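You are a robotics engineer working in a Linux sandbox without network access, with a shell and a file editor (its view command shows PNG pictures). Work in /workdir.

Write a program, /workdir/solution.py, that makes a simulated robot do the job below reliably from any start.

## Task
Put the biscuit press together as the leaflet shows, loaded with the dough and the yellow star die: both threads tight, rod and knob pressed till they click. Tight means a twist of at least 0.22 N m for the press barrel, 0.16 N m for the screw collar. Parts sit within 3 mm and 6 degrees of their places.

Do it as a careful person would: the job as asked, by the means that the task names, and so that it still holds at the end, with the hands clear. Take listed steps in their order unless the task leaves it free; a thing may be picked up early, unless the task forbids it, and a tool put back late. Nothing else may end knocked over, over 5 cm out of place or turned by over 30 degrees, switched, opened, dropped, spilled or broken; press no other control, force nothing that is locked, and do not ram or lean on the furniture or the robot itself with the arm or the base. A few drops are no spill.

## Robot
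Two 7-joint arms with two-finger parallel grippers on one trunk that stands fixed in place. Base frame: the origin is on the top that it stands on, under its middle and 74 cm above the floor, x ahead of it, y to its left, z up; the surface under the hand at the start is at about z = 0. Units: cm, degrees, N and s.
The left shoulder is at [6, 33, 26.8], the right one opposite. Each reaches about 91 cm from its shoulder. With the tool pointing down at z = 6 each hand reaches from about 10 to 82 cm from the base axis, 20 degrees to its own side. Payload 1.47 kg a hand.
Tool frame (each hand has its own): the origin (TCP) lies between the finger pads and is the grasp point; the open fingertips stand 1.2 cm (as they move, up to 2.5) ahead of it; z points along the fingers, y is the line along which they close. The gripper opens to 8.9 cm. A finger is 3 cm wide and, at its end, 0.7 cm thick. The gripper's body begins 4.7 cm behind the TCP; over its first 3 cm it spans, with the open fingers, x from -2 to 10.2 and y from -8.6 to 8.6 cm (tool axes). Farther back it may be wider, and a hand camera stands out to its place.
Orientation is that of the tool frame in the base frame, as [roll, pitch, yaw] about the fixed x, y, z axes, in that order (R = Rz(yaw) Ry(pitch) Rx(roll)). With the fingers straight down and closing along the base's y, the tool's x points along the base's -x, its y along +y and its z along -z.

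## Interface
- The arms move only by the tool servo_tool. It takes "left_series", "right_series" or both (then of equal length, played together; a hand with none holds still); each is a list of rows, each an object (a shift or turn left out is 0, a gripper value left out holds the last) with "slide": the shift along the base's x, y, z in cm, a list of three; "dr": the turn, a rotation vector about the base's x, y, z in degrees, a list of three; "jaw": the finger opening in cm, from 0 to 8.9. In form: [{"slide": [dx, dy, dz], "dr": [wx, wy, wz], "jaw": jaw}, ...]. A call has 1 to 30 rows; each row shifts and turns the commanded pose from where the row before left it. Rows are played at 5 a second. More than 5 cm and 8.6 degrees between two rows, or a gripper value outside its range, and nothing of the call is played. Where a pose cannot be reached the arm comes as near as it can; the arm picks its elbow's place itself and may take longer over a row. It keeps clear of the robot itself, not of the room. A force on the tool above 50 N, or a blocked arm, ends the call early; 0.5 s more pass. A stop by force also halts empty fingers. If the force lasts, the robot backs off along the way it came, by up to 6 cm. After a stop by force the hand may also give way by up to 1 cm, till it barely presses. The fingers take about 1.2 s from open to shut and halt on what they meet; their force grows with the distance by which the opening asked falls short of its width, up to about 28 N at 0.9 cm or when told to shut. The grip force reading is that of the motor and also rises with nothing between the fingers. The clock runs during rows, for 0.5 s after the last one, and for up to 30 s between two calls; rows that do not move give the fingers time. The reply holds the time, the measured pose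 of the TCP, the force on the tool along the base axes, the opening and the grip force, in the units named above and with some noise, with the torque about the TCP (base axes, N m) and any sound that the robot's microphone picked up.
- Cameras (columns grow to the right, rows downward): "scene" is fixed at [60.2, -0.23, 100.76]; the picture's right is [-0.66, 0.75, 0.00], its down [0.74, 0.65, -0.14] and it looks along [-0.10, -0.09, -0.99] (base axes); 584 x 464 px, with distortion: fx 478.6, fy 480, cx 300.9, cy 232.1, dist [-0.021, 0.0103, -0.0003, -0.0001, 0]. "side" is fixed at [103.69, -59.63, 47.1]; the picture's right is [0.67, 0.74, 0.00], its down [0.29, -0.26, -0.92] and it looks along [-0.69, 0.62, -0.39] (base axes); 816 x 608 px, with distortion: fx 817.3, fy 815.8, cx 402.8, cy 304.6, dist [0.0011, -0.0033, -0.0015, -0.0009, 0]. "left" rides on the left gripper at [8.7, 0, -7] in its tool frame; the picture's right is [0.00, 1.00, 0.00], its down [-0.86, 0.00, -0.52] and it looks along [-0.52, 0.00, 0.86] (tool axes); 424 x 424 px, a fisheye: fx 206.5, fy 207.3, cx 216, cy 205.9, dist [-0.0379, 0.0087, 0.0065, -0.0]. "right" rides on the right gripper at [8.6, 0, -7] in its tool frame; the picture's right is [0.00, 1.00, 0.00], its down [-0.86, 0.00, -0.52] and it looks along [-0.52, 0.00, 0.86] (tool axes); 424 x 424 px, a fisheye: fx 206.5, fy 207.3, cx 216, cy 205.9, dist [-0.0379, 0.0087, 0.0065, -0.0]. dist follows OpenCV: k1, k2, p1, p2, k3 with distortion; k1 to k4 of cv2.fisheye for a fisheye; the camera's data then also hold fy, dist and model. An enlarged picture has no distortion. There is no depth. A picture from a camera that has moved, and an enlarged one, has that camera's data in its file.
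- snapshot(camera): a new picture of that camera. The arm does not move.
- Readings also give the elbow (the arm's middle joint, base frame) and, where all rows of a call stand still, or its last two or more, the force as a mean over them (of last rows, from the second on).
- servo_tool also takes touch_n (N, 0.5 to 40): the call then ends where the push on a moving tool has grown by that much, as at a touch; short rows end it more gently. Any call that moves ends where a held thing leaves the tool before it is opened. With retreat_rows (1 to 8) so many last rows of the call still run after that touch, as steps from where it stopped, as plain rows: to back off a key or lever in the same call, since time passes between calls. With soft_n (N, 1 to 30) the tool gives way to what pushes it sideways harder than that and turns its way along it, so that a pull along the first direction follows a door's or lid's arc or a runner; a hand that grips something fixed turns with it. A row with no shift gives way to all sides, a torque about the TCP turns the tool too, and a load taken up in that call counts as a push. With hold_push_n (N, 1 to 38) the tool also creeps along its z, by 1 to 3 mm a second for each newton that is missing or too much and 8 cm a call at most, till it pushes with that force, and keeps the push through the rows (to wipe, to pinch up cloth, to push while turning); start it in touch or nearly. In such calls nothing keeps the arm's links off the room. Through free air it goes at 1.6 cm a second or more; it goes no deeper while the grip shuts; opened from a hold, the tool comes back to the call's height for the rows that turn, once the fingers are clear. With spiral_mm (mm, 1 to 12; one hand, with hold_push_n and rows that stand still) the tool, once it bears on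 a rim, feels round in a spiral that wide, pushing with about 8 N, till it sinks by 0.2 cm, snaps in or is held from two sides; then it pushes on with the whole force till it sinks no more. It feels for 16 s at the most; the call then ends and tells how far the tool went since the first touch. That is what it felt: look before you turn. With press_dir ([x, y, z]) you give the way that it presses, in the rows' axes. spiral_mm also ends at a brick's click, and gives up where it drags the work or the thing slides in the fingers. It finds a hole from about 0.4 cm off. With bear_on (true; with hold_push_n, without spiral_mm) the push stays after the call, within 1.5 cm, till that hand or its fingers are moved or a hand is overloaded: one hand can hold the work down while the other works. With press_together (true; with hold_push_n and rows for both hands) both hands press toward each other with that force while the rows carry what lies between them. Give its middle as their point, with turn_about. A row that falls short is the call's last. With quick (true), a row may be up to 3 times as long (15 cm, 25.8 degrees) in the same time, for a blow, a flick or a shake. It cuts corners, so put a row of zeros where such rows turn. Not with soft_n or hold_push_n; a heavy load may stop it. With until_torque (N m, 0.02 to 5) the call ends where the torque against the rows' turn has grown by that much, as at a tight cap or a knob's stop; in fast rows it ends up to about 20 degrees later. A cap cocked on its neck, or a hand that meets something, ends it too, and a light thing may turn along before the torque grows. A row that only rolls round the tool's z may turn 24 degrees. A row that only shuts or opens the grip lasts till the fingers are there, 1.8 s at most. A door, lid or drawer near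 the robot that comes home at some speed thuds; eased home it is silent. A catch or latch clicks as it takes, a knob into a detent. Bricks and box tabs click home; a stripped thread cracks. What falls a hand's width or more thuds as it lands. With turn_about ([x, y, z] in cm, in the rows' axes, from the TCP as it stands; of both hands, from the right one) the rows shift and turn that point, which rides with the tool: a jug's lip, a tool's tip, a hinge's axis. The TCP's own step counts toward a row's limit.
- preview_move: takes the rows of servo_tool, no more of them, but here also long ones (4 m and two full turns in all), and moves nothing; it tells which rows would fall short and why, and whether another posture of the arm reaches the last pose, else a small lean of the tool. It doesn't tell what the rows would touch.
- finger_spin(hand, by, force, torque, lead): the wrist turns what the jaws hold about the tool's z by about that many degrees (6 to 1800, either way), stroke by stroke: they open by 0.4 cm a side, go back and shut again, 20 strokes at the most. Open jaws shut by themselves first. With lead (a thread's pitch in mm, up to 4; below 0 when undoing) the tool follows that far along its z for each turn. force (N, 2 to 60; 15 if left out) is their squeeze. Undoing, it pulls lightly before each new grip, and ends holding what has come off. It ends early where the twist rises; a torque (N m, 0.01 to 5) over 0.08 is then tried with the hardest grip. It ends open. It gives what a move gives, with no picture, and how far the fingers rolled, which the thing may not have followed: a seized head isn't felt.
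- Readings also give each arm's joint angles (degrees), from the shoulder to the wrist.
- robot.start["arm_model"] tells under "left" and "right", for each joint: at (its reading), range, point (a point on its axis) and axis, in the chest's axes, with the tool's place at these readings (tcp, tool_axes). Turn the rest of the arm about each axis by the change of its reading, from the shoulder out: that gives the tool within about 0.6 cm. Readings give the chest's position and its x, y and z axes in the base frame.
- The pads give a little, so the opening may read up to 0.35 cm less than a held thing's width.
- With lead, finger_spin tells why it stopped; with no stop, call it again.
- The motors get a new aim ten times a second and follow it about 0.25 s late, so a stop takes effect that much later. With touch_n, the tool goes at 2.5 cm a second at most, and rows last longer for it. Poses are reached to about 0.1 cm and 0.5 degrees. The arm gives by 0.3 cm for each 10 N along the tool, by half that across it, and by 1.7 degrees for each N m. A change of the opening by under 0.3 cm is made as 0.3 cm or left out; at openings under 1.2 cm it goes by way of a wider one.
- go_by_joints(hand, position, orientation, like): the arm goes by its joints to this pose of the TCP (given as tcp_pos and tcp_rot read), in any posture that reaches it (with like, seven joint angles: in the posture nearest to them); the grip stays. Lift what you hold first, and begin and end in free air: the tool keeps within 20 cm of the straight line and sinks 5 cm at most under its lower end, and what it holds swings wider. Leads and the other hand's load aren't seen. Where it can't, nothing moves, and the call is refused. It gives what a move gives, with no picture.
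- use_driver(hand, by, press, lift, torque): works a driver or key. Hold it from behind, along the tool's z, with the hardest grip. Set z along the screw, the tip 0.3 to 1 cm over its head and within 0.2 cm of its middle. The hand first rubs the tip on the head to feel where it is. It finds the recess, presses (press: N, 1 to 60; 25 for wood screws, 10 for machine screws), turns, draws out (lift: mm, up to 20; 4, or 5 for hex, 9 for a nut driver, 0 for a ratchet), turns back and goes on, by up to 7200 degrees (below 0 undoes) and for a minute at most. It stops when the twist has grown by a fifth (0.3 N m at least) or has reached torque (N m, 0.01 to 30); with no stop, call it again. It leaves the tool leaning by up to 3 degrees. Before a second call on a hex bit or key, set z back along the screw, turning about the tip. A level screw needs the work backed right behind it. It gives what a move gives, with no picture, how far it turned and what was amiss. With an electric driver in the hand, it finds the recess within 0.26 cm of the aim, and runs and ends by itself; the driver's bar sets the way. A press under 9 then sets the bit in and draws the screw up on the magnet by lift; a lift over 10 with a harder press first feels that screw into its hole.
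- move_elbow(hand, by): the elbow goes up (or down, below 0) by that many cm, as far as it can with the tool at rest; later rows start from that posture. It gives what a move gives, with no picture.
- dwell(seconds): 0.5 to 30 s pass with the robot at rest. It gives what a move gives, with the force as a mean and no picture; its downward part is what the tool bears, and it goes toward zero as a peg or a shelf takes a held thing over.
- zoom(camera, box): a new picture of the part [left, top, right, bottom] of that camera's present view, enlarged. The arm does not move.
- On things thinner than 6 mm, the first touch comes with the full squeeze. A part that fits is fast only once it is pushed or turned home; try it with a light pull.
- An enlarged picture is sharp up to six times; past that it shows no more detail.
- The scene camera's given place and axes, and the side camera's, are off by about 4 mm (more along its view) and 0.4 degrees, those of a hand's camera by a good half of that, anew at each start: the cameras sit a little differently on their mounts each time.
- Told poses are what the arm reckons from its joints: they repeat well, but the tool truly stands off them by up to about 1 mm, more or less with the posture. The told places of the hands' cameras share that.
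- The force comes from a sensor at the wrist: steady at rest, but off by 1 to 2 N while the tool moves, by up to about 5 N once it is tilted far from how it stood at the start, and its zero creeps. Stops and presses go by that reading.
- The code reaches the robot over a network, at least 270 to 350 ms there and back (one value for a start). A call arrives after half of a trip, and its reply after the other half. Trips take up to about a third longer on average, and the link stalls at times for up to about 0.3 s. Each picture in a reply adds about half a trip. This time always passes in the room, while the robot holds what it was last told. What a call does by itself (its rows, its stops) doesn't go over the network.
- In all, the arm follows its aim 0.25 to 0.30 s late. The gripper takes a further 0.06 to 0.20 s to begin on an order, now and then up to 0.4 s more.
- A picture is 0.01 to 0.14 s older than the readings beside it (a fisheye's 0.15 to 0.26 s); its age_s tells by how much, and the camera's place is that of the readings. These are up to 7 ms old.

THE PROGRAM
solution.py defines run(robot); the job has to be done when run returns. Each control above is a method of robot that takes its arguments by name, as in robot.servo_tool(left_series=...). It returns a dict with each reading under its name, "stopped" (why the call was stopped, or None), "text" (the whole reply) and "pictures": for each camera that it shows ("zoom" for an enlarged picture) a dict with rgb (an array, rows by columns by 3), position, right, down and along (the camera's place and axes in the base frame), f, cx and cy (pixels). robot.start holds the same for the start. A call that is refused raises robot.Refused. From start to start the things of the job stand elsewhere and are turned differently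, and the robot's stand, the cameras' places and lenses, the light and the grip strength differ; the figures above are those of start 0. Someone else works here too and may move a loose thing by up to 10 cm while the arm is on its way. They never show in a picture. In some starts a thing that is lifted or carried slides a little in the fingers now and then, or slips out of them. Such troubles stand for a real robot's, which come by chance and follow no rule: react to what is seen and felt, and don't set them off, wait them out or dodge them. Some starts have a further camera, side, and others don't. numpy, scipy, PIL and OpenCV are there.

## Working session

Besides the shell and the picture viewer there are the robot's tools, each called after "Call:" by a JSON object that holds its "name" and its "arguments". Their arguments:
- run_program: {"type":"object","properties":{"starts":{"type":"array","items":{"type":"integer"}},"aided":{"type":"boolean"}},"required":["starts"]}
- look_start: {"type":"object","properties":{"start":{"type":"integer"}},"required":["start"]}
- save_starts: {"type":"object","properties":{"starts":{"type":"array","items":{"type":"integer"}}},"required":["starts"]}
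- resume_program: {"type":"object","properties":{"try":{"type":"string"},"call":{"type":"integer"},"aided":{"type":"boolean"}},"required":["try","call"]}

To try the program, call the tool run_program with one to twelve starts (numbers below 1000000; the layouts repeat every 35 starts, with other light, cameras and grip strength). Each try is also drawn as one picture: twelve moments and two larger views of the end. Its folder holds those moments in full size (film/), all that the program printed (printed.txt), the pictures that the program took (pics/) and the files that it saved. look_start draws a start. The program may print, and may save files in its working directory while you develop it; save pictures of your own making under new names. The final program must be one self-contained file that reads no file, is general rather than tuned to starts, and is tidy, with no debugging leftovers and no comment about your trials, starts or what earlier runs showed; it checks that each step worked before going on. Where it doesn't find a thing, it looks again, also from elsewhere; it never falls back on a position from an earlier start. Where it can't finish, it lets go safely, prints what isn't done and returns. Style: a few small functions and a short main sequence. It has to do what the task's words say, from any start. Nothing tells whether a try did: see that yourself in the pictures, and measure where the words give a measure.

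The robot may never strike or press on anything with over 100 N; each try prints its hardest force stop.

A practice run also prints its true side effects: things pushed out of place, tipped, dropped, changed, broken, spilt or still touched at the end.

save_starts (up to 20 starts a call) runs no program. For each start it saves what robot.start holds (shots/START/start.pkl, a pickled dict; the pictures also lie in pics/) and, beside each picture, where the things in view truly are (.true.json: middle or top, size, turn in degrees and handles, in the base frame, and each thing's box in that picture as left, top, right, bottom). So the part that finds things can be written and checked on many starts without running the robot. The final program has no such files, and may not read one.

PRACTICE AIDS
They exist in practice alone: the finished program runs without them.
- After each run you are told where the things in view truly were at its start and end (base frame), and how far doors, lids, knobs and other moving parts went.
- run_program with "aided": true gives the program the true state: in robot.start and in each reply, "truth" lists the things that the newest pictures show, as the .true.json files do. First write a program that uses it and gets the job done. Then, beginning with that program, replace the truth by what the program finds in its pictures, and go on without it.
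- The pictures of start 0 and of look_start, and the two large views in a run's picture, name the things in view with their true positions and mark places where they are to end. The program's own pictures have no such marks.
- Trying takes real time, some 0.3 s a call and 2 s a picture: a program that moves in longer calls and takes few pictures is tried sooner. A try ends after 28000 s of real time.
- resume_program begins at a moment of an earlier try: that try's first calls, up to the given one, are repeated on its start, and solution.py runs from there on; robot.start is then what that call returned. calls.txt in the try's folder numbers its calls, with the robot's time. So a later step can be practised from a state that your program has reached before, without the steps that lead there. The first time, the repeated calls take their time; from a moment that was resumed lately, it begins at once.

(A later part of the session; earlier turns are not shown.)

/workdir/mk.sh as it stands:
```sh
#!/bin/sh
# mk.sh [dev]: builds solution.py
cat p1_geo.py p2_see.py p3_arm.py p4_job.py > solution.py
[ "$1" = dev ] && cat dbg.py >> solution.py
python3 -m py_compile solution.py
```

```bash
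cd /workdir && sed -n 401,760p p4_job.py; cat dbg.py; cat sm.sh lg.sh
```

```text
    """Holds the part over the press, and moves it till the two are seen in line."""
    watcher, press = OTHER[hand], rig.things["press"]
    azimuth = watch(rig, watcher, to_world(press.pose, press.shape.height * Z))
    for swivel in (-55, -70, -40, 55, -125):
        pose = over_press(rig, hand, azimuth + swivel * SIDE[watcher])
        way = [pose, shift(Z * (PARTS[name].drop - press.shape.height - 2)) @ pose]
        joints = rig.posture(hand, way, rig.around(hand))
        if joints is not None:
            break
    rig.travel(hand, pose, joints)
    for look in range(6):
        press, thing = sight(rig, hand, name, look > 0)
        mouth = to_world(press.pose, PARTS[name].meets * Z)
        sag = Z * (mouth[2] - PARTS[name].meets)
        rig.things["press"] = Thing(press.shape, shift(mouth * [1, 1, 0]))
        rig.held[hand] = name, thing.moved(np.linalg.inv(rig.pose(hand)) @ shift(-sag))
        if look and max(np.linalg.norm((mouth - thing.foot)[:2]) / .2, angle(thing.axis, Z) / 3) < .75 + look / 4:
            return
        rig.move(hand, over_press(rig, hand), 1.0)
    raise Setback(f"the {name} did not come into line")


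def lower(rig, hand, name):
    """Feels the part down into its place; where it catches on a rim, tries beside, most along the fingers' width."""
    part, above, height = PARTS[name], over_press(rig, hand), rig.things["press"].shape.height + 2
    spacing, count = (.16, 70) if name == "rod" else (.075, 16)
    spots = [spacing * np.sqrt(k) * heading(137.5 * k + 50 * rig.setbacks) for k in range(count)]
    for spot in (spot for spot in spots if abs(spot @ above[:3, 1]) < .33):
        rig.move(hand, shift(spot + Z * (part.meets + .6 - height)) @ above, .5, touch_n=5)
        rig.feel(hand, shift(spot + Z * (part.drop - .3 - height)) @ above, .12, touch_n=4)
        foot = rig.load(hand).foot[2]
        if name == "die" or foot < max((part.meets + part.drop) / 2, part.drop + .5):
            return                              # the die is dropped in from where the fingers meet the rim
        rig.slide(hand, Z * max(part.meets + .6 - foot, .5))
    raise Setback(f"the {name} caught on the way in")


def clicked(rig, name):
    return name not in CLICKS or "snap" in rig.sounds


def press_down(rig, hand, name):
    """Presses the part till it clicks: the rod briskly, since a lasting load dents the dough, the knob by degrees."""
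    start = rig.pose(hand)
    for k in range(2 if name == "rod" else 25):
        sunk = start[2, 3] - rig.pose(hand)[2, 3]
        if clicked(rig, name) or rig.read(hand, "ft_force")[2] > 40 or sunk > 2:
            return
        jab = 1.9 + .3 * k + .05 * rig.setbacks
        depths = (0, 0, jab, jab, .6) if name == "rod" else (sunk + .25,)
        rig.follow(hand, [shift(-depth * Z) @ start for depth in depths])


def build(rig, name, height):
    """Notes that the part now sits at that height in the press, or with None that it is not there."""
    rig.built = {part: z for part, z in {**rig.built, name: height}.items() if z is not None}
    rig.things["press"] = Thing(stack(rig.built), rig.things["press"].pose)


def put_in(rig, hand, name):
    """Lowers the part into the press and lets go, once it is seen that the press is still under it."""
    rig.sounds = ""
    try:
        line_up(rig, hand, name)
        lower(rig, hand, name)
    except Setback:
        if hand not in rig.held and np.linalg.norm((rig.pose(hand)[:3, 3] - rig.things["press"].foot)[:2]) < 2.5:
            build(rig, name, PARTS[name].seat)  # it fell over the press, so that is where to look first
        raise
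    press = rig.things["press"]
    seen = fit(press, [rig.look(OTHER[hand], outline(press), 2, ["press"])], (1, 1, 1, .5, .5, .5), 1)
    if seen.score < .45:
        raise Setback("the press is no longer under the part")
    press_down(rig, hand, name)
    if name == "rod" and not clicked(rig, name):
        rig.slide(hand, 6 * Z, 1.0)
        raise Setback("the rod did not click")
    rig.slide(hand, Z * (.05 + .06 * max(rig.read(hand, "ft_force")[2], 0)))
    rig.let_go(hand)
    build(rig, name, PARTS[name].seat)
    rig.slide(hand, Z * (rig.things["press"].shape.height + 5.5 - rig.pose(hand)[2, 3]))


def poke(rig, hand, name):
    """Pushes on the part with the shut fingertips, till it clicks if it should; tells whether it is down."""
    top = rig.things["press"].foot + Z * (rig.built[name] + SHAPES[name].height + fingertip(0))
    above = frame(top * [1, 1, 0] + Z * (rig.things["press"].shape.height + 6), -Z, X)
    rig.set_jaw(hand, 0)
    rig.travel(hand, above)
    rig.feel(hand, frame(top - .3 * Z, -Z, X), .15, touch_n=5)
    down = rig.pose(hand)[2, 3] < top[2] + .35
    press_down(rig, hand, name)
    rig.move(hand, above, 1.0)
    return down


def seen_in_place(rig, hand, name):
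    """The part as that hand's camera sees it, in the frame of the rest of the press."""
    press, height = rig.things["press"], rig.built[name]
    watch(rig, hand, press.foot + press.shape.height * Z, (70, 60) if name == "dough" else (30, 42))
    view = rig.look(hand, outline(press), 3, ["press"])
    rest = Thing(stack({part: z for part, z in rig.built.items() if part != name}), press.pose)
    cover = [Thing(SHAPES[name], press.pose @ shift(height * Z))] * (name not in ("die", "dough", "piston"))
    screens, view.screens = view.screens, view.screens + cover
    rest = fit(rest, [view], (1, 1, .3, .5, .5, .5), 1.5)
    if rest.score < .5:
        raise Setback("the press is no longer where it was")
    solid = (rest.shape.colours != "glass") | (name == "dough")
    view.screens = screens + [Thing(Round(rest.shape.stretches[solid], rest.shape.colours[solid]), rest.pose)]
    thing = fit(Thing(SHAPES[name], rest.pose @ shift(height * Z)), [view], (.1, .1, 1, 4, 4, 4), .8)
    return thing.moved(np.linalg.inv(rest.pose))


def tip_out(rig):
    """Tips the ring, off to a free side, till a die that is wedged in it falls out; stands it up again."""
    hand = steady(rig, "barrel")
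    place, rolls = rig.pose(hand), np.arange(0, 200, 7).clip(0, 165)
    for height, azimuth, way in product((6, 9), range(0, 360, 30), (1, -1)):
        poses = [shift(height * Z + min(roll / 7, 10) * heading(azimuth)) @ place @ turn(way * roll * Z)
                 for roll in rolls]
        if rig.can_follow(hand, poses, rig.around(hand, ["press"])):
            rig.feel(hand, poses[0], .5)
            rig.follow(hand, poses + poses[::-1], touch_n=8)
            rig.feel(hand, poses[0], 1.0)
            rig.feel(hand, place, .2, touch_n=6)
            break
    rig.set_jaw(hand, WIDE)
    rig.back_off(hand, 9)


def check(rig, name):
    """Makes sure that the part sits as it should, looking from both sides and pushing it home if need be."""
    hand, seen = min(SIDE, key=lambda hand: -rig.pose(hand)[2, 2]), False
    for _ in range(3):
        rig.park(OTHER[hand])
        thing = seen_in_place(rig, hand, name)
        if thing.score > PARTS[name].shows:
            seen = True
            sits = abs(thing.foot[2] - rig.built[name]) < (1 if name == "dough" else .45) and angle(thing.axis, Z) < 6
            if name == "die" or name not in (*THREADS, "dough") and not (sits and clicked(rig, name)):
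                sits = poke(rig, OTHER[hand], name)
            if sits and clicked(rig, name):
                return
        hand = OTHER[hand]
    if name == "die" and seen:
        survey(rig, "press")
        tip_out(rig)
    elif not (clicked(rig, name) if name == "rod" else seen):
        build(rig, name, None)
    raise Setback(f"the {name} is not seen in its place")


# ---------------------------------------------------------------- screwing

# home: the part's height when tight; torque: what it is tightened to, in N m.
# held: height, lean, depth and width of the grip that holds the press; turned: of the grip on the part.
Thread = namedtuple("Thread", "home torque held turned")
THREADS = {"barrel": Thread(2.1, .4, (3.2, -65, .75, 5.8), (8.0, 45, .9, 5.0)),
           "collar": Thread(11.2, .3, (5.8, -70, .9, 5.0), (.9, 35, 1.0, 5.8))}
PITCH = .3


def turning_pose(rig, name, azimuth):
    height, *rest = THREADS[name].turned
    return grip_pose(rig.things["press"], rig.built.get(name, 0) + height, azimuth, *rest)


def steady(rig, name):
    """Takes hold of the press from the side; tells with which hand."""
    hands, (height, lean, depth, width) = list(SIDE), THREADS[name].held
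    things, azimuths = rig.fixtures + rig.loose(["press"]), np.arange(0, 360, 10)
    gaps = [clearance(to_world(turning_pose(rig, name, a), gripper_points(WIDE)), things) for a in azimuths]
    blocked = np.less(gaps, 1)
    costs = [2 * abs(heading(a)[0]) + blocked @ np.cos(np.radians(azimuths - a)).clip(0) ** 3 for a in azimuths]
    for stand_off in (8, 2.5):
        press = rig.things["press"]
        grips = [Grip(cost, press, grip_pose(press, height, azimuth, lean, depth, width), width, 4, WIDE)
                 for cost, azimuth in zip(costs, azimuths)]
        hand, grip, joints = easiest(rig, hands, grips, ["press"], stand_off)
        hands = [hand]
        rig.set_jaw(hand, WIDE)
        rig.travel(hand, backed(grip.pose, grip.overlap + stand_off), joints)
        view = rig.look(hand, outline(press), 2.5, ["press"])
        press = fit(press, [view], SLIDING, 2.0)
        if press.score < .55:
            raise Setback("the press is no longer where it was")
        rig.things["press"] = press
    pose = shift(press.foot - grip.thing.foot) @ grip.pose
    rig.move(hand, backed(pose, 5))
    rig.move(hand, pose, .4, touch_n=6)
    rig.set_jaw(hand, 0)
    if abs(rig.jaw(hand) - width) > .4:
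        raise Setback("the fingers missed the press")
    sideways = rig.pose(hand)[:3, 1]
    rig.things["press"] = press.moved(shift(sideways * (sideways @ (rig.pose(hand)[:3, 3] - press.foot)) * [1, 1, 0]))
    return hand


def free_swing(rig, hand, name, middle):
    """The azimuths between which the hand can swing round the part, and joints to come in at the middle."""
    things, pose = rig.around(hand, ["press"]), turning_pose(rig, name, middle)
    start, ends = rig.posture(hand, [backed(pose, 11), pose], things), [middle, middle]
    for k, step in enumerate((10, -10) if start is not None and rig.gap(hand, start, things) > 2.5 else ()):
        joints = start
        for azimuth in middle + step * np.arange(7):
            joints = rig.arms[hand].inverse(turning_pose(rig, name, azimuth), joints)
            if (joints is None or not Arm.at_ease(joints) or abs(joints[6]) > 125
                    or rig.arm_gap(hand, joints, things) < 2 or rig.gap(hand, joints, things) < .8):
                break
            ends[k] = azimuth
    return ends[0], middle, ends[1], start


def short_of(rig, hand, name, azimuth):
    """How many degrees the hand has still to turn clockwise to reach that azimuth."""
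    return turn_between(turning_pose(rig, name, azimuth), rig.pose(hand))[2]


def swing_round(rig, hand, name, end, step, **options):
    """Swings the hand round the press, by that many degrees a row."""
    way = short_of(rig, hand, name, end)
    azimuths = np.linspace(end + way, end, 2 + int(abs(way) / step))[1:]
    rig.follow(hand, [turning_pose(rig, name, azimuth) for azimuth in azimuths], **options)


def twist(rig, holder, rest):
    """The clockwise torque about the press's axis that the holding hand bears, beyond its rest."""
    force, torque = rig.wrench(holder) - rest
    return -torque[2] - np.cross(rig.pose(holder)[:3, 3] - rig.things["press"].foot, force)[2] / 100


def snug(rig, hand, name, last, rest):
    """Turns on degree by degree while the thread resists; tells whether it came tight."""
    for step in range(int(min(short_of(rig, hand, name, last), 30))):
        rig.move(hand, turn(-Z, rig.things["press"].foot) @ rig.pose(hand))
        torque = twist(rig, OTHER[hand], rest)
        if torque > THREADS[name].torque or step > 2 and torque < .08:
            return torque > THREADS[name].torque
    return False


def stroke(rig, hand, name, last, gently):
    """Grips the part, turns it on till the swing ends or it is tight, and lets go; tells if it is tight."""
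    thread, rest = THREADS[name], rig.wrench(OTHER[hand])
    rig.set_jaw(hand, 0)
    if abs(rig.jaw(hand) - thread.turned[-1]) > .4:
        raise Setback(f"the fingers missed the {name}")
    tight = gently and snug(rig, hand, name, last, rest)
    for _ in range(8):
        way = short_of(rig, hand, name, last)
        if tight or way < 3:
            break
        swing_round(rig, hand, name, last, 2.5, until_torque=.22)
        rig.built[name] = max(thread.home, rig.built[name] - PITCH * (way - short_of(rig, hand, name, last)) / 360)
        tight = snug(rig, hand, name, last, rest)
    rig.set_jaw(hand, thread.turned[-1] + 1.6)
    return tight


def tighten(rig, name):
    """One hand holds the press while the other screws the part down, till it is tight twice running."""
    holder = steady(rig, name)
    hand, (x, y, _), tight = OTHER[holder], rig.pose(holder)[:3, 2], 0
    rig.set_jaw(hand, THREADS[name].turned[-1] + 1.6)
    opposite = np.degrees(np.arctan2(y, x))
    swings = [free_swing(rig, hand, name, opposite + off) for off in sorted(range(-80, 81, 20), key=abs)]
    first, middle, last, joints = max(swings, key=lambda swing: swing[0] - swing[2])
    if first - last < 30:
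        raise Setback(f"there is no room to turn the {name}")
    rig.travel(hand, backed(turning_pose(rig, name, middle), 11), joints)
    rig.move(hand, turning_pose(rig, name, middle), .5, touch_n=6)
    for _ in range(int(2000 / (first - last))):
        swing_round(rig, hand, name, (first + last) / 2 if tight else first, 6)
        tight = tight + 1 if stroke(rig, hand, name, last, tight > 0) else 0
        if tight == 2:
            break
    swing_round(rig, hand, name, middle, 6)
    rig.back_off(hand, 11)
    rig.set_jaw(holder, WIDE)
    rig.back_off(holder, 9)
    if tight < 2:
        raise Setback(f"the {name} did not come tight")
    build(rig, name, THREADS[name].home)


# ---------------------------------------------------------------- the job

ATTEMPTS = 9


def recover(rig, keep):
    """Draws both hands back from the work; a part in the fingers is kept or put down."""
    rig.call("dwell", seconds=1)
    for hand in SIDE:
        if hand not in rig.held:
            rig.set_jaw(hand, rig.jaw(hand) + 2)
    for hand in sorted(SIDE, key=lambda hand: -rig.pose(hand)[2, 3]):
        if rig.gap(hand, rig.read(hand, "joint angles"), rig.around(hand)) < 2.5 and rig.pose(hand)[2, 3] < 30:
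            rig.feel(hand, backed(rig.pose(hand), 10), 1.0, touch_n=15)
    for hand in list(rig.held) * (not keep):
        rig.park(OTHER[hand])
        put_down(rig, hand)


def do_step(rig, name):
    survey(rig, "press", name)
    if name not in rig.built:
        put_in(rig, fetch(rig, name), name)
    check(rig, name)
    if name in THREADS:
        survey(rig, "press")
        tighten(rig, name)
        check(rig, name)


def went_well(action, *arguments):
    try:
        action(*arguments)
    except (Setback, ValueError, cv2.error) as setback:
        print(f"Setback: {setback}.")
        return False
    return True


def persist(rig, name):
    """Tries a step till it is done; tells whether it is."""
    for rig.setbacks in range(ATTEMPTS):
        if went_well(do_step, rig, name):
            return True
        any(went_well(recover, rig, rig.setbacks % 3 < 2) for _ in range(2))
    return False


def run(robot):
    rig, left = Rig(robot), list(PARTS)
    while left and persist(rig, left[0]):
        left.pop(0)
    for hand in list(rig.held):
        went_well(put_down, rig, hand)
    for hand in SIDE:
        went_well(rig.park, hand)
    print(f"Not done: {', '.join(left)}." if left else "The press is together.")


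# ================= development aids (not part of the final program)
import time as _time, traceback as _tb, pickle as _pk
np.set_printoptions(precision=2, suppress=True, linewidth=220)
_LOG = open("log.txt", "w"); _N = [0, 0]; _TRUTH = {}; _RIG = []
_NAME = {"press foot ring": "ring", "star die": "die", "press barrel": "barrel", "chilled dough log": "dough", "piston": "piston",
         "plunger rod": "rod", "screw collar": "collar", "long spring": "spring", "palm knob": "knob"}
def log(*a):
    print(f"[{_N[0]}]", *a, file=_LOG, flush=True)
def _shape_name(sh):
    if sh is STANDING_ROD or sh is LYING_ROD: return "rod"
    return next((n for n, s in SHAPES.items() if s is sh), "press")
_call = Rig.call
def call(self, control, **k):
    _N[0] += 1
    if not _RIG: _RIG.append(self)
    try: r = _call(self, control, **k)
    except Setback as e:
        log("REFUSED", control, e, {a: np.round(b, 1) for a, b in k.items() if a in ("position", "like")}); raise
    for t in r.get("truth", []):
        if t["name"] in _NAME: _TRUTH[_NAME[t["name"]]] = t
    if control in ("servo_tool", "go_by_joints"):
        h = k.get("hand") or ("left" if "left_series" in k else "right")
        rows = k.get(h + "_series", [])
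        what = f"jaw {rows[0]['jaw']:.1f}" if rows and "jaw" in rows[0] else f"{len(rows)} rows" if rows else "joints"
        log(f"t{r['time']:.0f}", h[0].upper(), what, self.read(h, "tcp_pos"), "F", self.read(h, "ft_force"), "Mz", r[h + "_moment"][2], "op", r[h + "_opening"], r[h + "_grip_force"],
            "q", np.round(self.read(h, "joint angles")).astype(int), "HEARD " + str(r["heard"]) if r.get("heard") else "", "STOP " + r["stopped"][:110] if r["stopped"] else "",
            "|".join(l[:120] for l in r["text"].split("\n") if not l.startswith(("left_", "right_", "chest", "time:", "stopped in", "heard")) and "joints allow" not in l))
    return r
Rig.call = call
_look = Rig.look
def look(self, camera, *a, **k):
    v = _look(self, camera, *a, **k); v.tag = f"{_N[0]:03d}_{camera}"; v.drawn = []
    return v
Rig.look = look
def _draw(v, t):
    v.drawn.append(t)
    im = v.rgb.clip(0, 255).astype(np.uint8)[:, :, ::-1].copy()
    for t, c in zip(v.drawn[-2:], [(0, 255, 0), (255, 255, 0)]):
        for u in v.edges(t, t.shape.reach / 12)[1]: cv2.circle(im, (int(u[0] * 16), int(u[1] * 16)), 10, c, -1, cv2.LINE_AA, 4)
    cv2.imwrite(f"o{v.tag}.jpg", im)
def _tell(kind, t, views):
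    n = _shape_name(t.shape); tr = _TRUTH.get("ring" if n == "press" else n); d = ""
    if tr: d = f"err {(to_world(t.pose, 1.7 * Z) if n == 'press' else t.middle) - tr['centre']} true tilt {tr.get('tilt', 0)}"
    log("  ", kind, n, f"sc {t.score:.2f} foot", t.foot, f"tilt {angle(t.axis, Z):.1f}", d, [v.tag for v in views])
    for v in views: _draw(v, t)
_fit, _rec, _depth = fit, recognise, [0]
_vinit = View.__init__
def _init(self, picture, tint, point, *a, **k):
    _vinit(self, picture, tint, point, *a, **k); self.made = (picture, tint, point)
View.__init__ = _init
def _plain(t):
    s = t.shape
    return ("box", s.low, s.high, t.pose) if isinstance(s, Box) else (_shape_name(s) if s is not STANDING_ROD else "press", s.stretches, s.colours, t.pose)
_SAVED = set()
def _dump(thing, views, a, t):
    for v in views:
        if v.tag not in _SAVED:
            _SAVED.add(v.tag); p, tint, point = v.made
            _pk.dump(({**p, "rgb": cv2.imencode(".jpg", p["rgb"], [1, 97])[1]}, tint, point, v.slack), open(f"v{v.tag}.pkl", "wb"))
    with open("fits.pkl", "ab") as f:
        _pk.dump(dict(n=_N[0], thing=_plain(thing), out=_plain(t), score=t.score, args=a, truth=dict(_TRUTH), views=[(v.tag, [_plain(x) for x in v.screens]) for v in views]), f)
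def fit(thing, views, *a, **k):
    t = _fit(thing, views, *a, **k)
    if not _depth[0] and isinstance(t.shape, Round): _dump(thing, views, a, t)
    if not _depth[0] and isinstance(t.shape, Round): _tell("fit", t, views)
    return t
def recognise(name, shape, views, *a, **k):
    _depth[0] += 1
    try: t = _rec(name, shape, views, *a, **k)
    finally: _depth[0] -= 1
    _tell("rec", t, views)
    return t
def _wrap(n, show=False):
    f = globals()[n]
    def g(*a, **k):
        log(">", n, [x for x in a if isinstance(x, str)]) if not show else None
        t0 = _time.process_time()
        try: r = f(*a, **k)
        except Exception as e:
            if not getattr(e, "told", 0): log("SETBACK in", n, e if isinstance(e, Setback) else "Error " + _tb.format_exc()); e.told = 1
            raise
        if show: log("  ", n, "->", show(r), f"{_time.process_time() - t0:.1f}s")
        return r
    globals()[n] = g
for _n in ("do_step", "survey", "pick_up", "hand_over", "line_up", "put_in", "tighten", "steady", "recover", "put_down", "check", "find_from_elsewhere", "lower", "tip_out", "poke", "press_down"): _wrap(_n)
_wrap("seen_in_place", lambda r: f"sc {r.score:.2f} foot {r.foot} tilt {angle(r.axis, Z):.1f}")
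_wrap("twist", lambda r: f"{r:.3f}")
_wrap("free_swing", lambda r: np.round(r[:3]))
_wrap("easiest", lambda r: (r[0], "z", r[1].pose[:3, 2], "x", r[1].pose[:3, 0], np.round(r[2])))
_run = run
def run(robot):
    for t in robot.start.get("truth", []):
        if t["name"] in _NAME: _TRUTH[_NAME[t["name"]]] = t
    try: _run(robot)
    except Exception:
        log(_tb.format_exc()); print(_tb.format_exc()[-200:])
    log("cpu", _time.process_time())
#!/bin/sh
# sm.sh RUNPREFIX: one summary block per start
for d in runs/$1_*; do echo "== $d $(tail -1 $d/log.txt)"; grep "SETBACK\|seen_in\|> poke\|> put_down\|> find_from\|Error\|HEARD\|leant\|> tip_out" $d/log.txt | grep -v "HEARD snap" | sed 's/ q \[[^]]*\]//; s/  */ /g; s/ seen_in_place -> sc//; s/foot \[ *[-0-9.]* *[-0-9.]* */z/; s/ *\] tilt /,/; s/ [0-9.]*s$//; s/.* HEARD/HEARD/; s/0\././' | cut -c1-110 | tr '\n' ';'; echo; done
#!/bin/sh
# lg.sh RUN FROM TO [width]: compact log between call numbers
awk -v a=$2 -v b=$3 '{n=substr($1,2)+0} n>=a && n<=b' runs/$1/log.txt | sed 's/ q \[[^]]*\]//; s/  */ /g; s/\[ /[/g; s/stopped in row//; s/the force on the tool changed.*/TOUCH/; s/the torque grew.*/TORQUE/; s/true tilt/tt/; s/(right hand)://; s/(left hand)://' | grep -v "easiest\|free_swing" | cut -c1-${4:-150}
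```

```bash
cd /workdir && sh mk.sh dev && awk 'length>120' p1_geo.py p2_see.py p3_arm.py p4_job.py | head
```

```text
(no output)
```

Call:
{"name": "run_program", "arguments": {"starts": [22,55,58,59], "aided": true}}

```text
start 22: the program ran to its end; ended at 1239 s after 572 calls; force stops 0; side effects: none; picture: runs/051_start22/film.png
truly, at the start (base frame, cm): press foot ring middle [48.7, 2.5, 1.7], turned 89.0 degrees; star die middle [52.9, -16.1, 2.4], turned 101.0 degrees; chilled dough log middle [41.4, -21.6, 4.1], turned -145.0 degrees; piston middle [32.3, 29.0, 2.4], turned -97.0 degrees; long spring middle [38.6, 18.9, 3.8], turned 104.0 degrees; press barrel middle [50.2, -25.1, 3.5], turned -158.0 degrees; plunger rod middle [38.0, 31.0, 6.3], turned 90.0 degrees; screw collar middle [45.9, 28.3, 2.3], turned -80.0 degrees; palm knob middle [58.6, 37.7, 1.6], turned -179.0 degrees; plunger board middle [46.0, 26.0, 1.7], turned 90.0 degrees; flower die middle [55.7, -9.5, 2.4], turned 101.0 degrees; die board middle [48.4, -16.9, 1.0], turned 101.0 degrees; biscuit press leaflet middle [21.4, 2.4, 13.3], turned 92.0 degrees; heart die middle [57.9, -21.3, 2.4], turned 101.0 degrees
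truly, at the end (base frame, cm): press foot ring middle [48.5, 2.5, 1.7], turned 91.0 degrees; star die middle [48.5, 2.5, 1.8], turned -159.0 degrees; chilled dough log middle [48.4, 2.5, 5.2], turned -113.0 degrees; piston middle [48.6, 2.5, 10.1], turned -70.0 degrees; long spring middle [48.6, 2.5, 16.5], turned 72.0 degrees; press barrel middle [48.5, 2.5, 7.4], turned -25.0 degrees; plunger rod middle [48.6, 2.5, 15.6], turned 54.0 degrees; screw collar middle [48.5, 2.5, 12.5], turned 64.0 degrees; palm knob middle [48.6, 2.5, 21.2], turned 151.0 degrees; plunger board middle [46.0, 26.0, 1.7], turned 90.0 degrees; die board middle [48.4, -16.9, 1.0], turned 101.0 degrees; heart die middle [57.9, -21.3, 2.4], turned 101.0 degrees; biscuit press leaflet middle [21.4, 2.4, 13.3], turned 92.0 degrees
Setback: there is no free way for the arm.
The press is together.

start 55: the program ran to its end; ended at 1239 s after 581 calls; force stops 0; side effects: none; picture: runs/051_start55/film.png
truly, at the start (base frame, cm): press foot ring middle [45.6, -2.7, 1.7], turned 105.0 degrees; star die middle [51.9, -24.9, 2.4], turned 81.0 degrees; chilled dough log middle [37.2, -13.9, 4.1], turned 95.0 degrees; piston middle [55.7, 22.1, 2.8], turned -168.0 degrees; long spring middle [34.4, 16.1, 3.8], turned -166.0 degrees; press barrel middle [43.1, -26.7, 3.5], turned 120.0 degrees; plunger rod middle [38.0, 26.0, 6.3], turned 90.0 degrees; screw collar middle [32.6, 25.3, 2.0], turned 100.0 degrees; palm knob middle [55.9, 34.2, 1.6], turned 86.0 degrees; biscuit press leaflet middle [18.6, -2.6, 13.3], turned 84.0 degrees; plunger board middle [46.0, 21.0, 1.7], turned 90.0 degrees; die board middle [47.5, -24.2, 1.0], turned 81.0 degrees; flower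 die middle [56.8, -19.6, 2.4], turned 81.0 degrees; heart die middle [54.9, -31.5, 2.4], turned 81.0 degrees
truly, at the end (base frame, cm): press foot ring middle [45.6, -2.6, 1.7], turned 102.0 degrees; star die middle [45.6, -2.6, 1.8], turned 36.0 degrees; chilled dough log middle [45.5, -2.5, 5.2], turned 132.0 degrees; piston middle [45.6, -2.6, 10.1], turned 154.0 degrees; long spring middle [45.6, -2.6, 16.5], turned 158.0 degrees; press barrel middle [45.6, -2.6, 7.4], turned 21.0 degrees; plunger rod middle [45.6, -2.6, 15.6], turned 53.0 degrees; screw collar middle [45.6, -2.6, 12.5], turned -41.0 degrees; palm knob middle [45.6, -2.6, 21.2], turned 50.0 degrees; heart die middle [54.9, -31.5, 2.4], turned 81.0 degrees; die board middle [47.5, -24.2, 1.0], turned 81.0 degrees; plunger board middle [46.0, 21.0, 1.7], turned 90.0 degrees; flower die middle [56.8, -19.6, 2.4], turned 81.0 degrees; biscuit press leaflet middle [19.3, -2.9, 13.3], turned 86.0 degrees
Setback: there is no free way for the arm.
The press is together.

start 58: the program ran to its end; ended at 1263 s after 617 calls; force stops 0; side effects: none; picture: runs/051_start58/film.png
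truly, at the start (base frame, cm): press foot ring middle [43.9, -0.3, 1.7], turned 116.0 degrees; star die middle [50.8, -24.6, 2.4], turned 87.0 degrees; chilled dough log middle [27.6, -26.5, 2.0], turned -98.0 degrees; piston middle [59.8, 20.1, 2.4], turned 61.0 degrees; long spring middle [42.8, 11.8, 3.8], turned 19.0 degrees; press barrel middle [41.6, -22.4, 3.5], turned -112.0 degrees; plunger rod middle [38.0, 26.0, 6.3], turned 90.0 degrees; screw collar middle [45.4, 21.8, 2.3], turned 150.0 degrees; palm knob middle [55.7, 34.6, 1.6], turned 122.0 degrees; flower die middle [55.1, -18.8, 2.4], turned 87.0 degrees; die board middle [46.3, -24.3, 1.0], turned 87.0 degrees; heart die middle [54.4, -30.8, 2.4], turned 87.0 degrees; plunger board middle [46.0, 21.0, 1.7], turned 90.0 degrees; biscuit press leaflet middle [18.7, 0.6, 13.3], turned 88.0 degrees
truly, at the end (base frame, cm): press foot ring middle [43.9, 0.0, 1.7], turned 112.0 degrees; star die middle [43.8, 0.1, 1.8], turned 113.0 degrees; chilled dough log middle [43.9, 0.1, 5.2], turned -22.0 degrees; piston middle [43.9, 0.0, 10.1], turned 21.0 degrees; long spring middle [43.8, 0.0, 16.5], turned -15.0 degrees; press barrel middle [43.9, 0.0, 7.3], turned 14.0 degrees; plunger rod middle [43.9, 0.0, 15.6], turned 54.0 degrees; screw collar middle [43.9, 0.0, 12.5], turned -64.0 degrees; palm knob middle [43.9, 0.0, 21.2], turned 88.0 degrees; heart die middle [54.4, -30.8, 2.4], turned 87.0 degrees; die board middle [46.3, -24.3, 1.0], turned 87.0 degrees; plunger board middle [46.0, 21.0, 1.7], turned 90.0 degrees; flower die middle [55.1, -18.8, 2.4], turned 87.0 degrees
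Setback: the dough slipped from the fingers.
The press is together.

start 59: the program ran to its end; ended at 1233 s after 578 calls; force stops 0; side effects: none; picture: runs/051_start59/film.png
truly, at the start (base frame, cm): press foot ring middle [44.5, -7.0, 1.7], turned 78.0 degrees; star die middle [49.9, -29.2, 2.4], turned 86.0 degrees; chilled dough log middle [43.4, -27.4, 4.1], turned 172.0 degrees; piston middle [58.4, 14.5, 2.8], turned 159.0 degrees; long spring middle [35.3, 23.5, 3.8], turned -140.0 degrees; press barrel middle [33.6, -34.9, 3.5], turned 14.0 degrees; plunger rod middle [39.5, 22.8, 6.3], turned 89.0 degrees; screw collar middle [45.9, 17.7, 2.3], turned -130.0 degrees; palm knob middle [56.4, 28.7, 1.6], turned -164.0 degrees; biscuit press leaflet middle [19.2, -4.1, 13.3], turned 93.0 degrees; flower die middle [54.3, -23.6, 2.4], turned 86.0 degrees; die board middle [45.4, -28.9, 1.0], turned 86.0 degrees; plunger board middle [47.4, 17.6, 1.7], turned 89.0 degrees; heart die middle [53.4, -35.5, 2.4], turned 86.0 degrees
truly, at the end (base frame, cm): press foot ring middle [44.5, -7.0, 1.7], turned 76.0 degrees; star die middle [44.4, -7.0, 1.8], turned 154.0 degrees; chilled dough log middle [44.6, -7.1, 5.2], turned -161.0 degrees; piston middle [44.5, -7.0, 10.1], turned 119.0 degrees; long spring middle [44.5, -6.9, 16.5], turned -161.0 degrees; press barrel middle [44.5, -7.0, 7.4], turned -27.0 degrees; plunger rod middle [44.5, -7.0, 15.6], turned 52.0 degrees; screw collar middle [44.5, -7.0, 12.5], turned 39.0 degrees; palm knob middle [44.5, -7.0, 21.2], turned 164.0 degrees; die board middle [45.4, -28.9, 1.0], turned 86.0 degrees; heart die middle [53.4, -35.5, 2.4], turned 86.0 degrees; flower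 die middle [54.3, -23.6, 2.4], turned 86.0 degrees; plunger board middle [47.4, 17.7, 1.7], turned 89.0 degrees; biscuit press leaflet middle [19.2, -4.1, 13.3], turned 93.0 degrees
truly, parts that move: bakery box left front ear turns from 90 (shut) to 0 (open) degrees: -0 at the start, -0 to -0 on the way, -0 at the end; bakery box front wall turns from 90 (shut) to 0 (open) degrees: 0 at the start, 0 to 0 on the way, 0 at the end
Setback: the knob is no longer where it was.
The press is together.
```

```bash
cd /workdir && sh sm.sh 051; cat rf.py | head -50
```

```text
== runs/051_start22 [572] cpu 79.471960303
[50] .66 z1.34,0.4;[50] > poke ['right', 'die'];[106] .79 z2.97,0.0;[213] .76 z2.27,0.3;[247] .77 z1.84,1.3;[267] SETBACK in line_up there is no free way for the arm;[294] .84 z8.25,1.2;[329] .75 z10.19,2.7;[365] .92 z11.93,0.6;[480] .92 z11.24,0.3;[520] .90 z13.9,7.7;[520] > poke ['left', 'spring'];[528] .80 z13.69,0.8;[571] .85 z19.74,0.3;
== runs/051_start55 [581] cpu 77.55815829
[51] .65 z1.44,0.6;[51] > poke ['right', 'die'];[107] .80 z3.01,1.8;[214] .80 z2.28,0.4;[248] .73 z1.98,0.7;[282] .82 z8.2,0.6;[315] .69 z10.41,2.5;[332] SETBACK in line_up there is no free way for the arm;[362] .90 z11.92,0.6;[491] .93 z11.29,0.5;[527] .88 z13.98,6.4;[527] > poke ['left', 'spring'];[535] .61 z13.87,4.4;[579] .87 z19.66,0.4;
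== runs/051_start58 [617] cpu 78.232722888
[50] .58 z1.35,0.4;[50] > poke ['right', 'die'];[106] .77 z2.97,0.2;[219] .76 z2.23,0.2;[245] SETBACK in hand_over the dough slipped from the fingers;[299] .70 z1.34,2.3;[333] .83 z8.26,1.1;[365] .63 z10.16,2.1;[401] .93 z11.89,0.5;[536] .93 z11.23,0.2;[572] .82 z13.75,0.5;[616] .87 z19.7,0.3;
== runs/051_start59 [578] cpu 76.926095934
[50] .66 z1.41,0.1;[50] > poke ['right', 'die'];[105] .81 z2.9,0.9;[210] .77 z2.22,0.2;[244] .67 z2.21,3.9;[278] .81 z8.25,1.3;[310] .56 z10.25,2.4;[346] .88 z11.9,0.7;[468] .92 z11.21,0.5;[504] .85 z14.02,6.7;[504] > poke ['left', 'spring'];[512] .91 z13.74,8.8;[512] > poke ['right', 'spring'];[521] .87 z13.95,4.2;[531] SETBACK in pick_up the knob is no longer where it was;[577] .86 z19.68,0.7;
DESIGN2: no hand-eye calibration; differential fit own cam (lateral only) + other hand resting as observer. files p1_geo.py p2_see.py p3_arm.py p4_job.py concatenated by mk.sh
table +y end (wall) 47.5..65, front edge x~70; peg at board(-8,-4) r.45 top 3; arms true mirrors (shoulder bulge inner, forearm bulge outer). vt.py = offline test prelude (exec it). NEVER view a picture in the same block as the script that makes it.
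[ctx3] p3 Rig + p4_job + dbg.py written; sh mk.sh dev builds with logging (runs/*/log.txt, o*.jpg overlays)
[ctx4] holder = ring, 25deg pitch, camera up; turner leans 45deg from opposite side (free_swing)
run 015 (start5): whole job worked first time; sh lg.sh RUN FROM TO shows log; dbg dumps v*.pkl + fits.pkl for offline refits
after until_torque stop the arm REBOUNDS (loosening sign) -> use signed torque, end with forward steps; pressing: 12 N/cm, keep xy fixed; dough yields 1cm under rod
torque exp (run 017): barrel hard stop, up to 1.2Nm no crack; collar ramps .12->.26 over 20deg then hard stop, .67 no crack. targets .4/.3 signed
sh sm.sh RUNNO = summary of setbacks/checks; a run takes ~8 min real
[ctx5] injected slips ~1 per run (real drops, 0-8 s after lift-off); 'someone' moves come when the arm approaches a thing. spring collision r=1.0, visual .85
jaw replies may come before the fingers are there (intermediate openings) -> extra still rows; rf.py = offline refit helper
plan.py A B SEED [t] = planning test without vision (fm.py montage of failures); ed.py = sub/redef helpers. walls real ~58 mostly (45-64)
[ctx6] fixing: die check (local fit first), dough check one-sided, rod search/never let go without click, lying rod orientation
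run 022: 17,39,18,8 ok (8: piston .2 low); 36: rod click needed >13N -> dough dented .5 "broken", knob then hits rigid spring; 19: no route from start pose (left hand near assumed wall)
exp 023 (resume 022_start36 call 352; sh mkexp.sh 'stmts' writes an experiment solution.py): dough = soft contacts, elastic 1cm at 7N; ONE quick row of -1.8 clicked at once and everything locks at nominal, no dent
exp 025/026: one-row push 1.7 clicks (start36), on the rim <=2.2 no dent, 2.6 dents .15; rod slides in grip from 2.2 -> rod is jabbed (1.9, 2.2)
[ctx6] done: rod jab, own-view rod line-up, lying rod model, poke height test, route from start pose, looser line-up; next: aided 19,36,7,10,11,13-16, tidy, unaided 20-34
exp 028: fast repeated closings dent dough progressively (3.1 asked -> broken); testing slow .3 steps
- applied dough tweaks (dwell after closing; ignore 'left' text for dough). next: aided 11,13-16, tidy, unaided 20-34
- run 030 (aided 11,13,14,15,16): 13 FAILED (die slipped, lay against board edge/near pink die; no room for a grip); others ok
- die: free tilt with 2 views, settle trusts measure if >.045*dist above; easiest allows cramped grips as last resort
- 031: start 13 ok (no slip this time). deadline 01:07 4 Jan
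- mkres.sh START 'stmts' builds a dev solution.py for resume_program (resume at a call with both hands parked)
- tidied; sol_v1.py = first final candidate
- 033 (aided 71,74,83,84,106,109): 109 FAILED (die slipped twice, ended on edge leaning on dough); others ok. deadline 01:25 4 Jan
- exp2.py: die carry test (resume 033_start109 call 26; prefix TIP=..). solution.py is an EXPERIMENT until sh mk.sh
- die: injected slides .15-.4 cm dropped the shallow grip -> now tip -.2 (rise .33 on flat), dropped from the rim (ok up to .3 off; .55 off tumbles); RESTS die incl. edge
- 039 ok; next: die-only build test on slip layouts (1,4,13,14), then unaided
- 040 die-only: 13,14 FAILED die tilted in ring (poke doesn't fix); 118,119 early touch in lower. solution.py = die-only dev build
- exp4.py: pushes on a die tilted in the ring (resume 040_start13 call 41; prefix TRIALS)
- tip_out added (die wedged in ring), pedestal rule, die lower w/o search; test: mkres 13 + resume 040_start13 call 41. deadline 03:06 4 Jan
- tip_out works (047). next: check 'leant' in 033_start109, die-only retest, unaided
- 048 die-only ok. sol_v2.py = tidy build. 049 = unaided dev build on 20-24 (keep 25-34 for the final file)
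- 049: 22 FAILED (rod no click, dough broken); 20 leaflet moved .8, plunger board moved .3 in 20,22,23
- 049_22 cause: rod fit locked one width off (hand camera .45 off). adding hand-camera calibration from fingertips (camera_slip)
# offline refits: exec(open('rf.py').read()); for r in fits('018_start0','spring'): r['thing'], r['views'], r['args'], r['truth']
exec(open('vt.py').read())
import pickle
def _thing(p):
    if p[0]=='box': return Thing(Box(p[1],p[2]),p[3])
    return Thing(SHAPES[p[0]] if p[0]!='press' else Round(p[1],p[2]),p[3])
def load_view(run,tag,screens=()):
    p,tint,point,slack=pickle.load(open(f'runs/{run}/v{tag}.pkl','rb'))
    v=View({**p,'rgb':cv2.imdecode(p['rgb'],1)},tint,point,list(screens),slack); v.tag=tag; return v
def fits(run,name=None,only=None):
    with open(f'runs/{run}/fits.pkl','rb') as f:
        while True:
            try: r=pickle.load(f)
            except EOFError: return
            if (name and r['thing'][0]!=name) or (only and r['n'] not in only): continue
            r['thing'],r['out']=_thing(r['thing']),_thing(r['out'])
            r['views']=[load_view(run,tag,map(_thing,sc)) for tag,sc in r['views']]
            yield r
def zoom_of(run,n,point,screens=()):
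    """the View of zoom call n, from pics/"""
    import glob
    zs=sorted(glob.glob(f'runs/{run}/pics/*_zoom.png'),key=lambda f:int(f.split('/')[-1].split('_')[0]))
    calls=[int(l.split()[0]) for l in open(f'runs/{run}/calls.txt') if 'zoom' in l]
    cam=glob.glob(f'runs/{run}/o{n:03d}_*.jpg')[0].split('_')[-1][:-4]
    tint=pickle.load(open(sorted(glob.glob(f'runs/{run}/v*_{cam}.pkl') or glob.glob(f'runs/{run}/v*.pkl'))[0],'rb'))[1]
    if cam=='scene': tint=table_tint(load(zs[0])['rgb'])
    return View(load(dict(zip(calls,zs))[n]),tint,np.array(point,float),list(screens))
```

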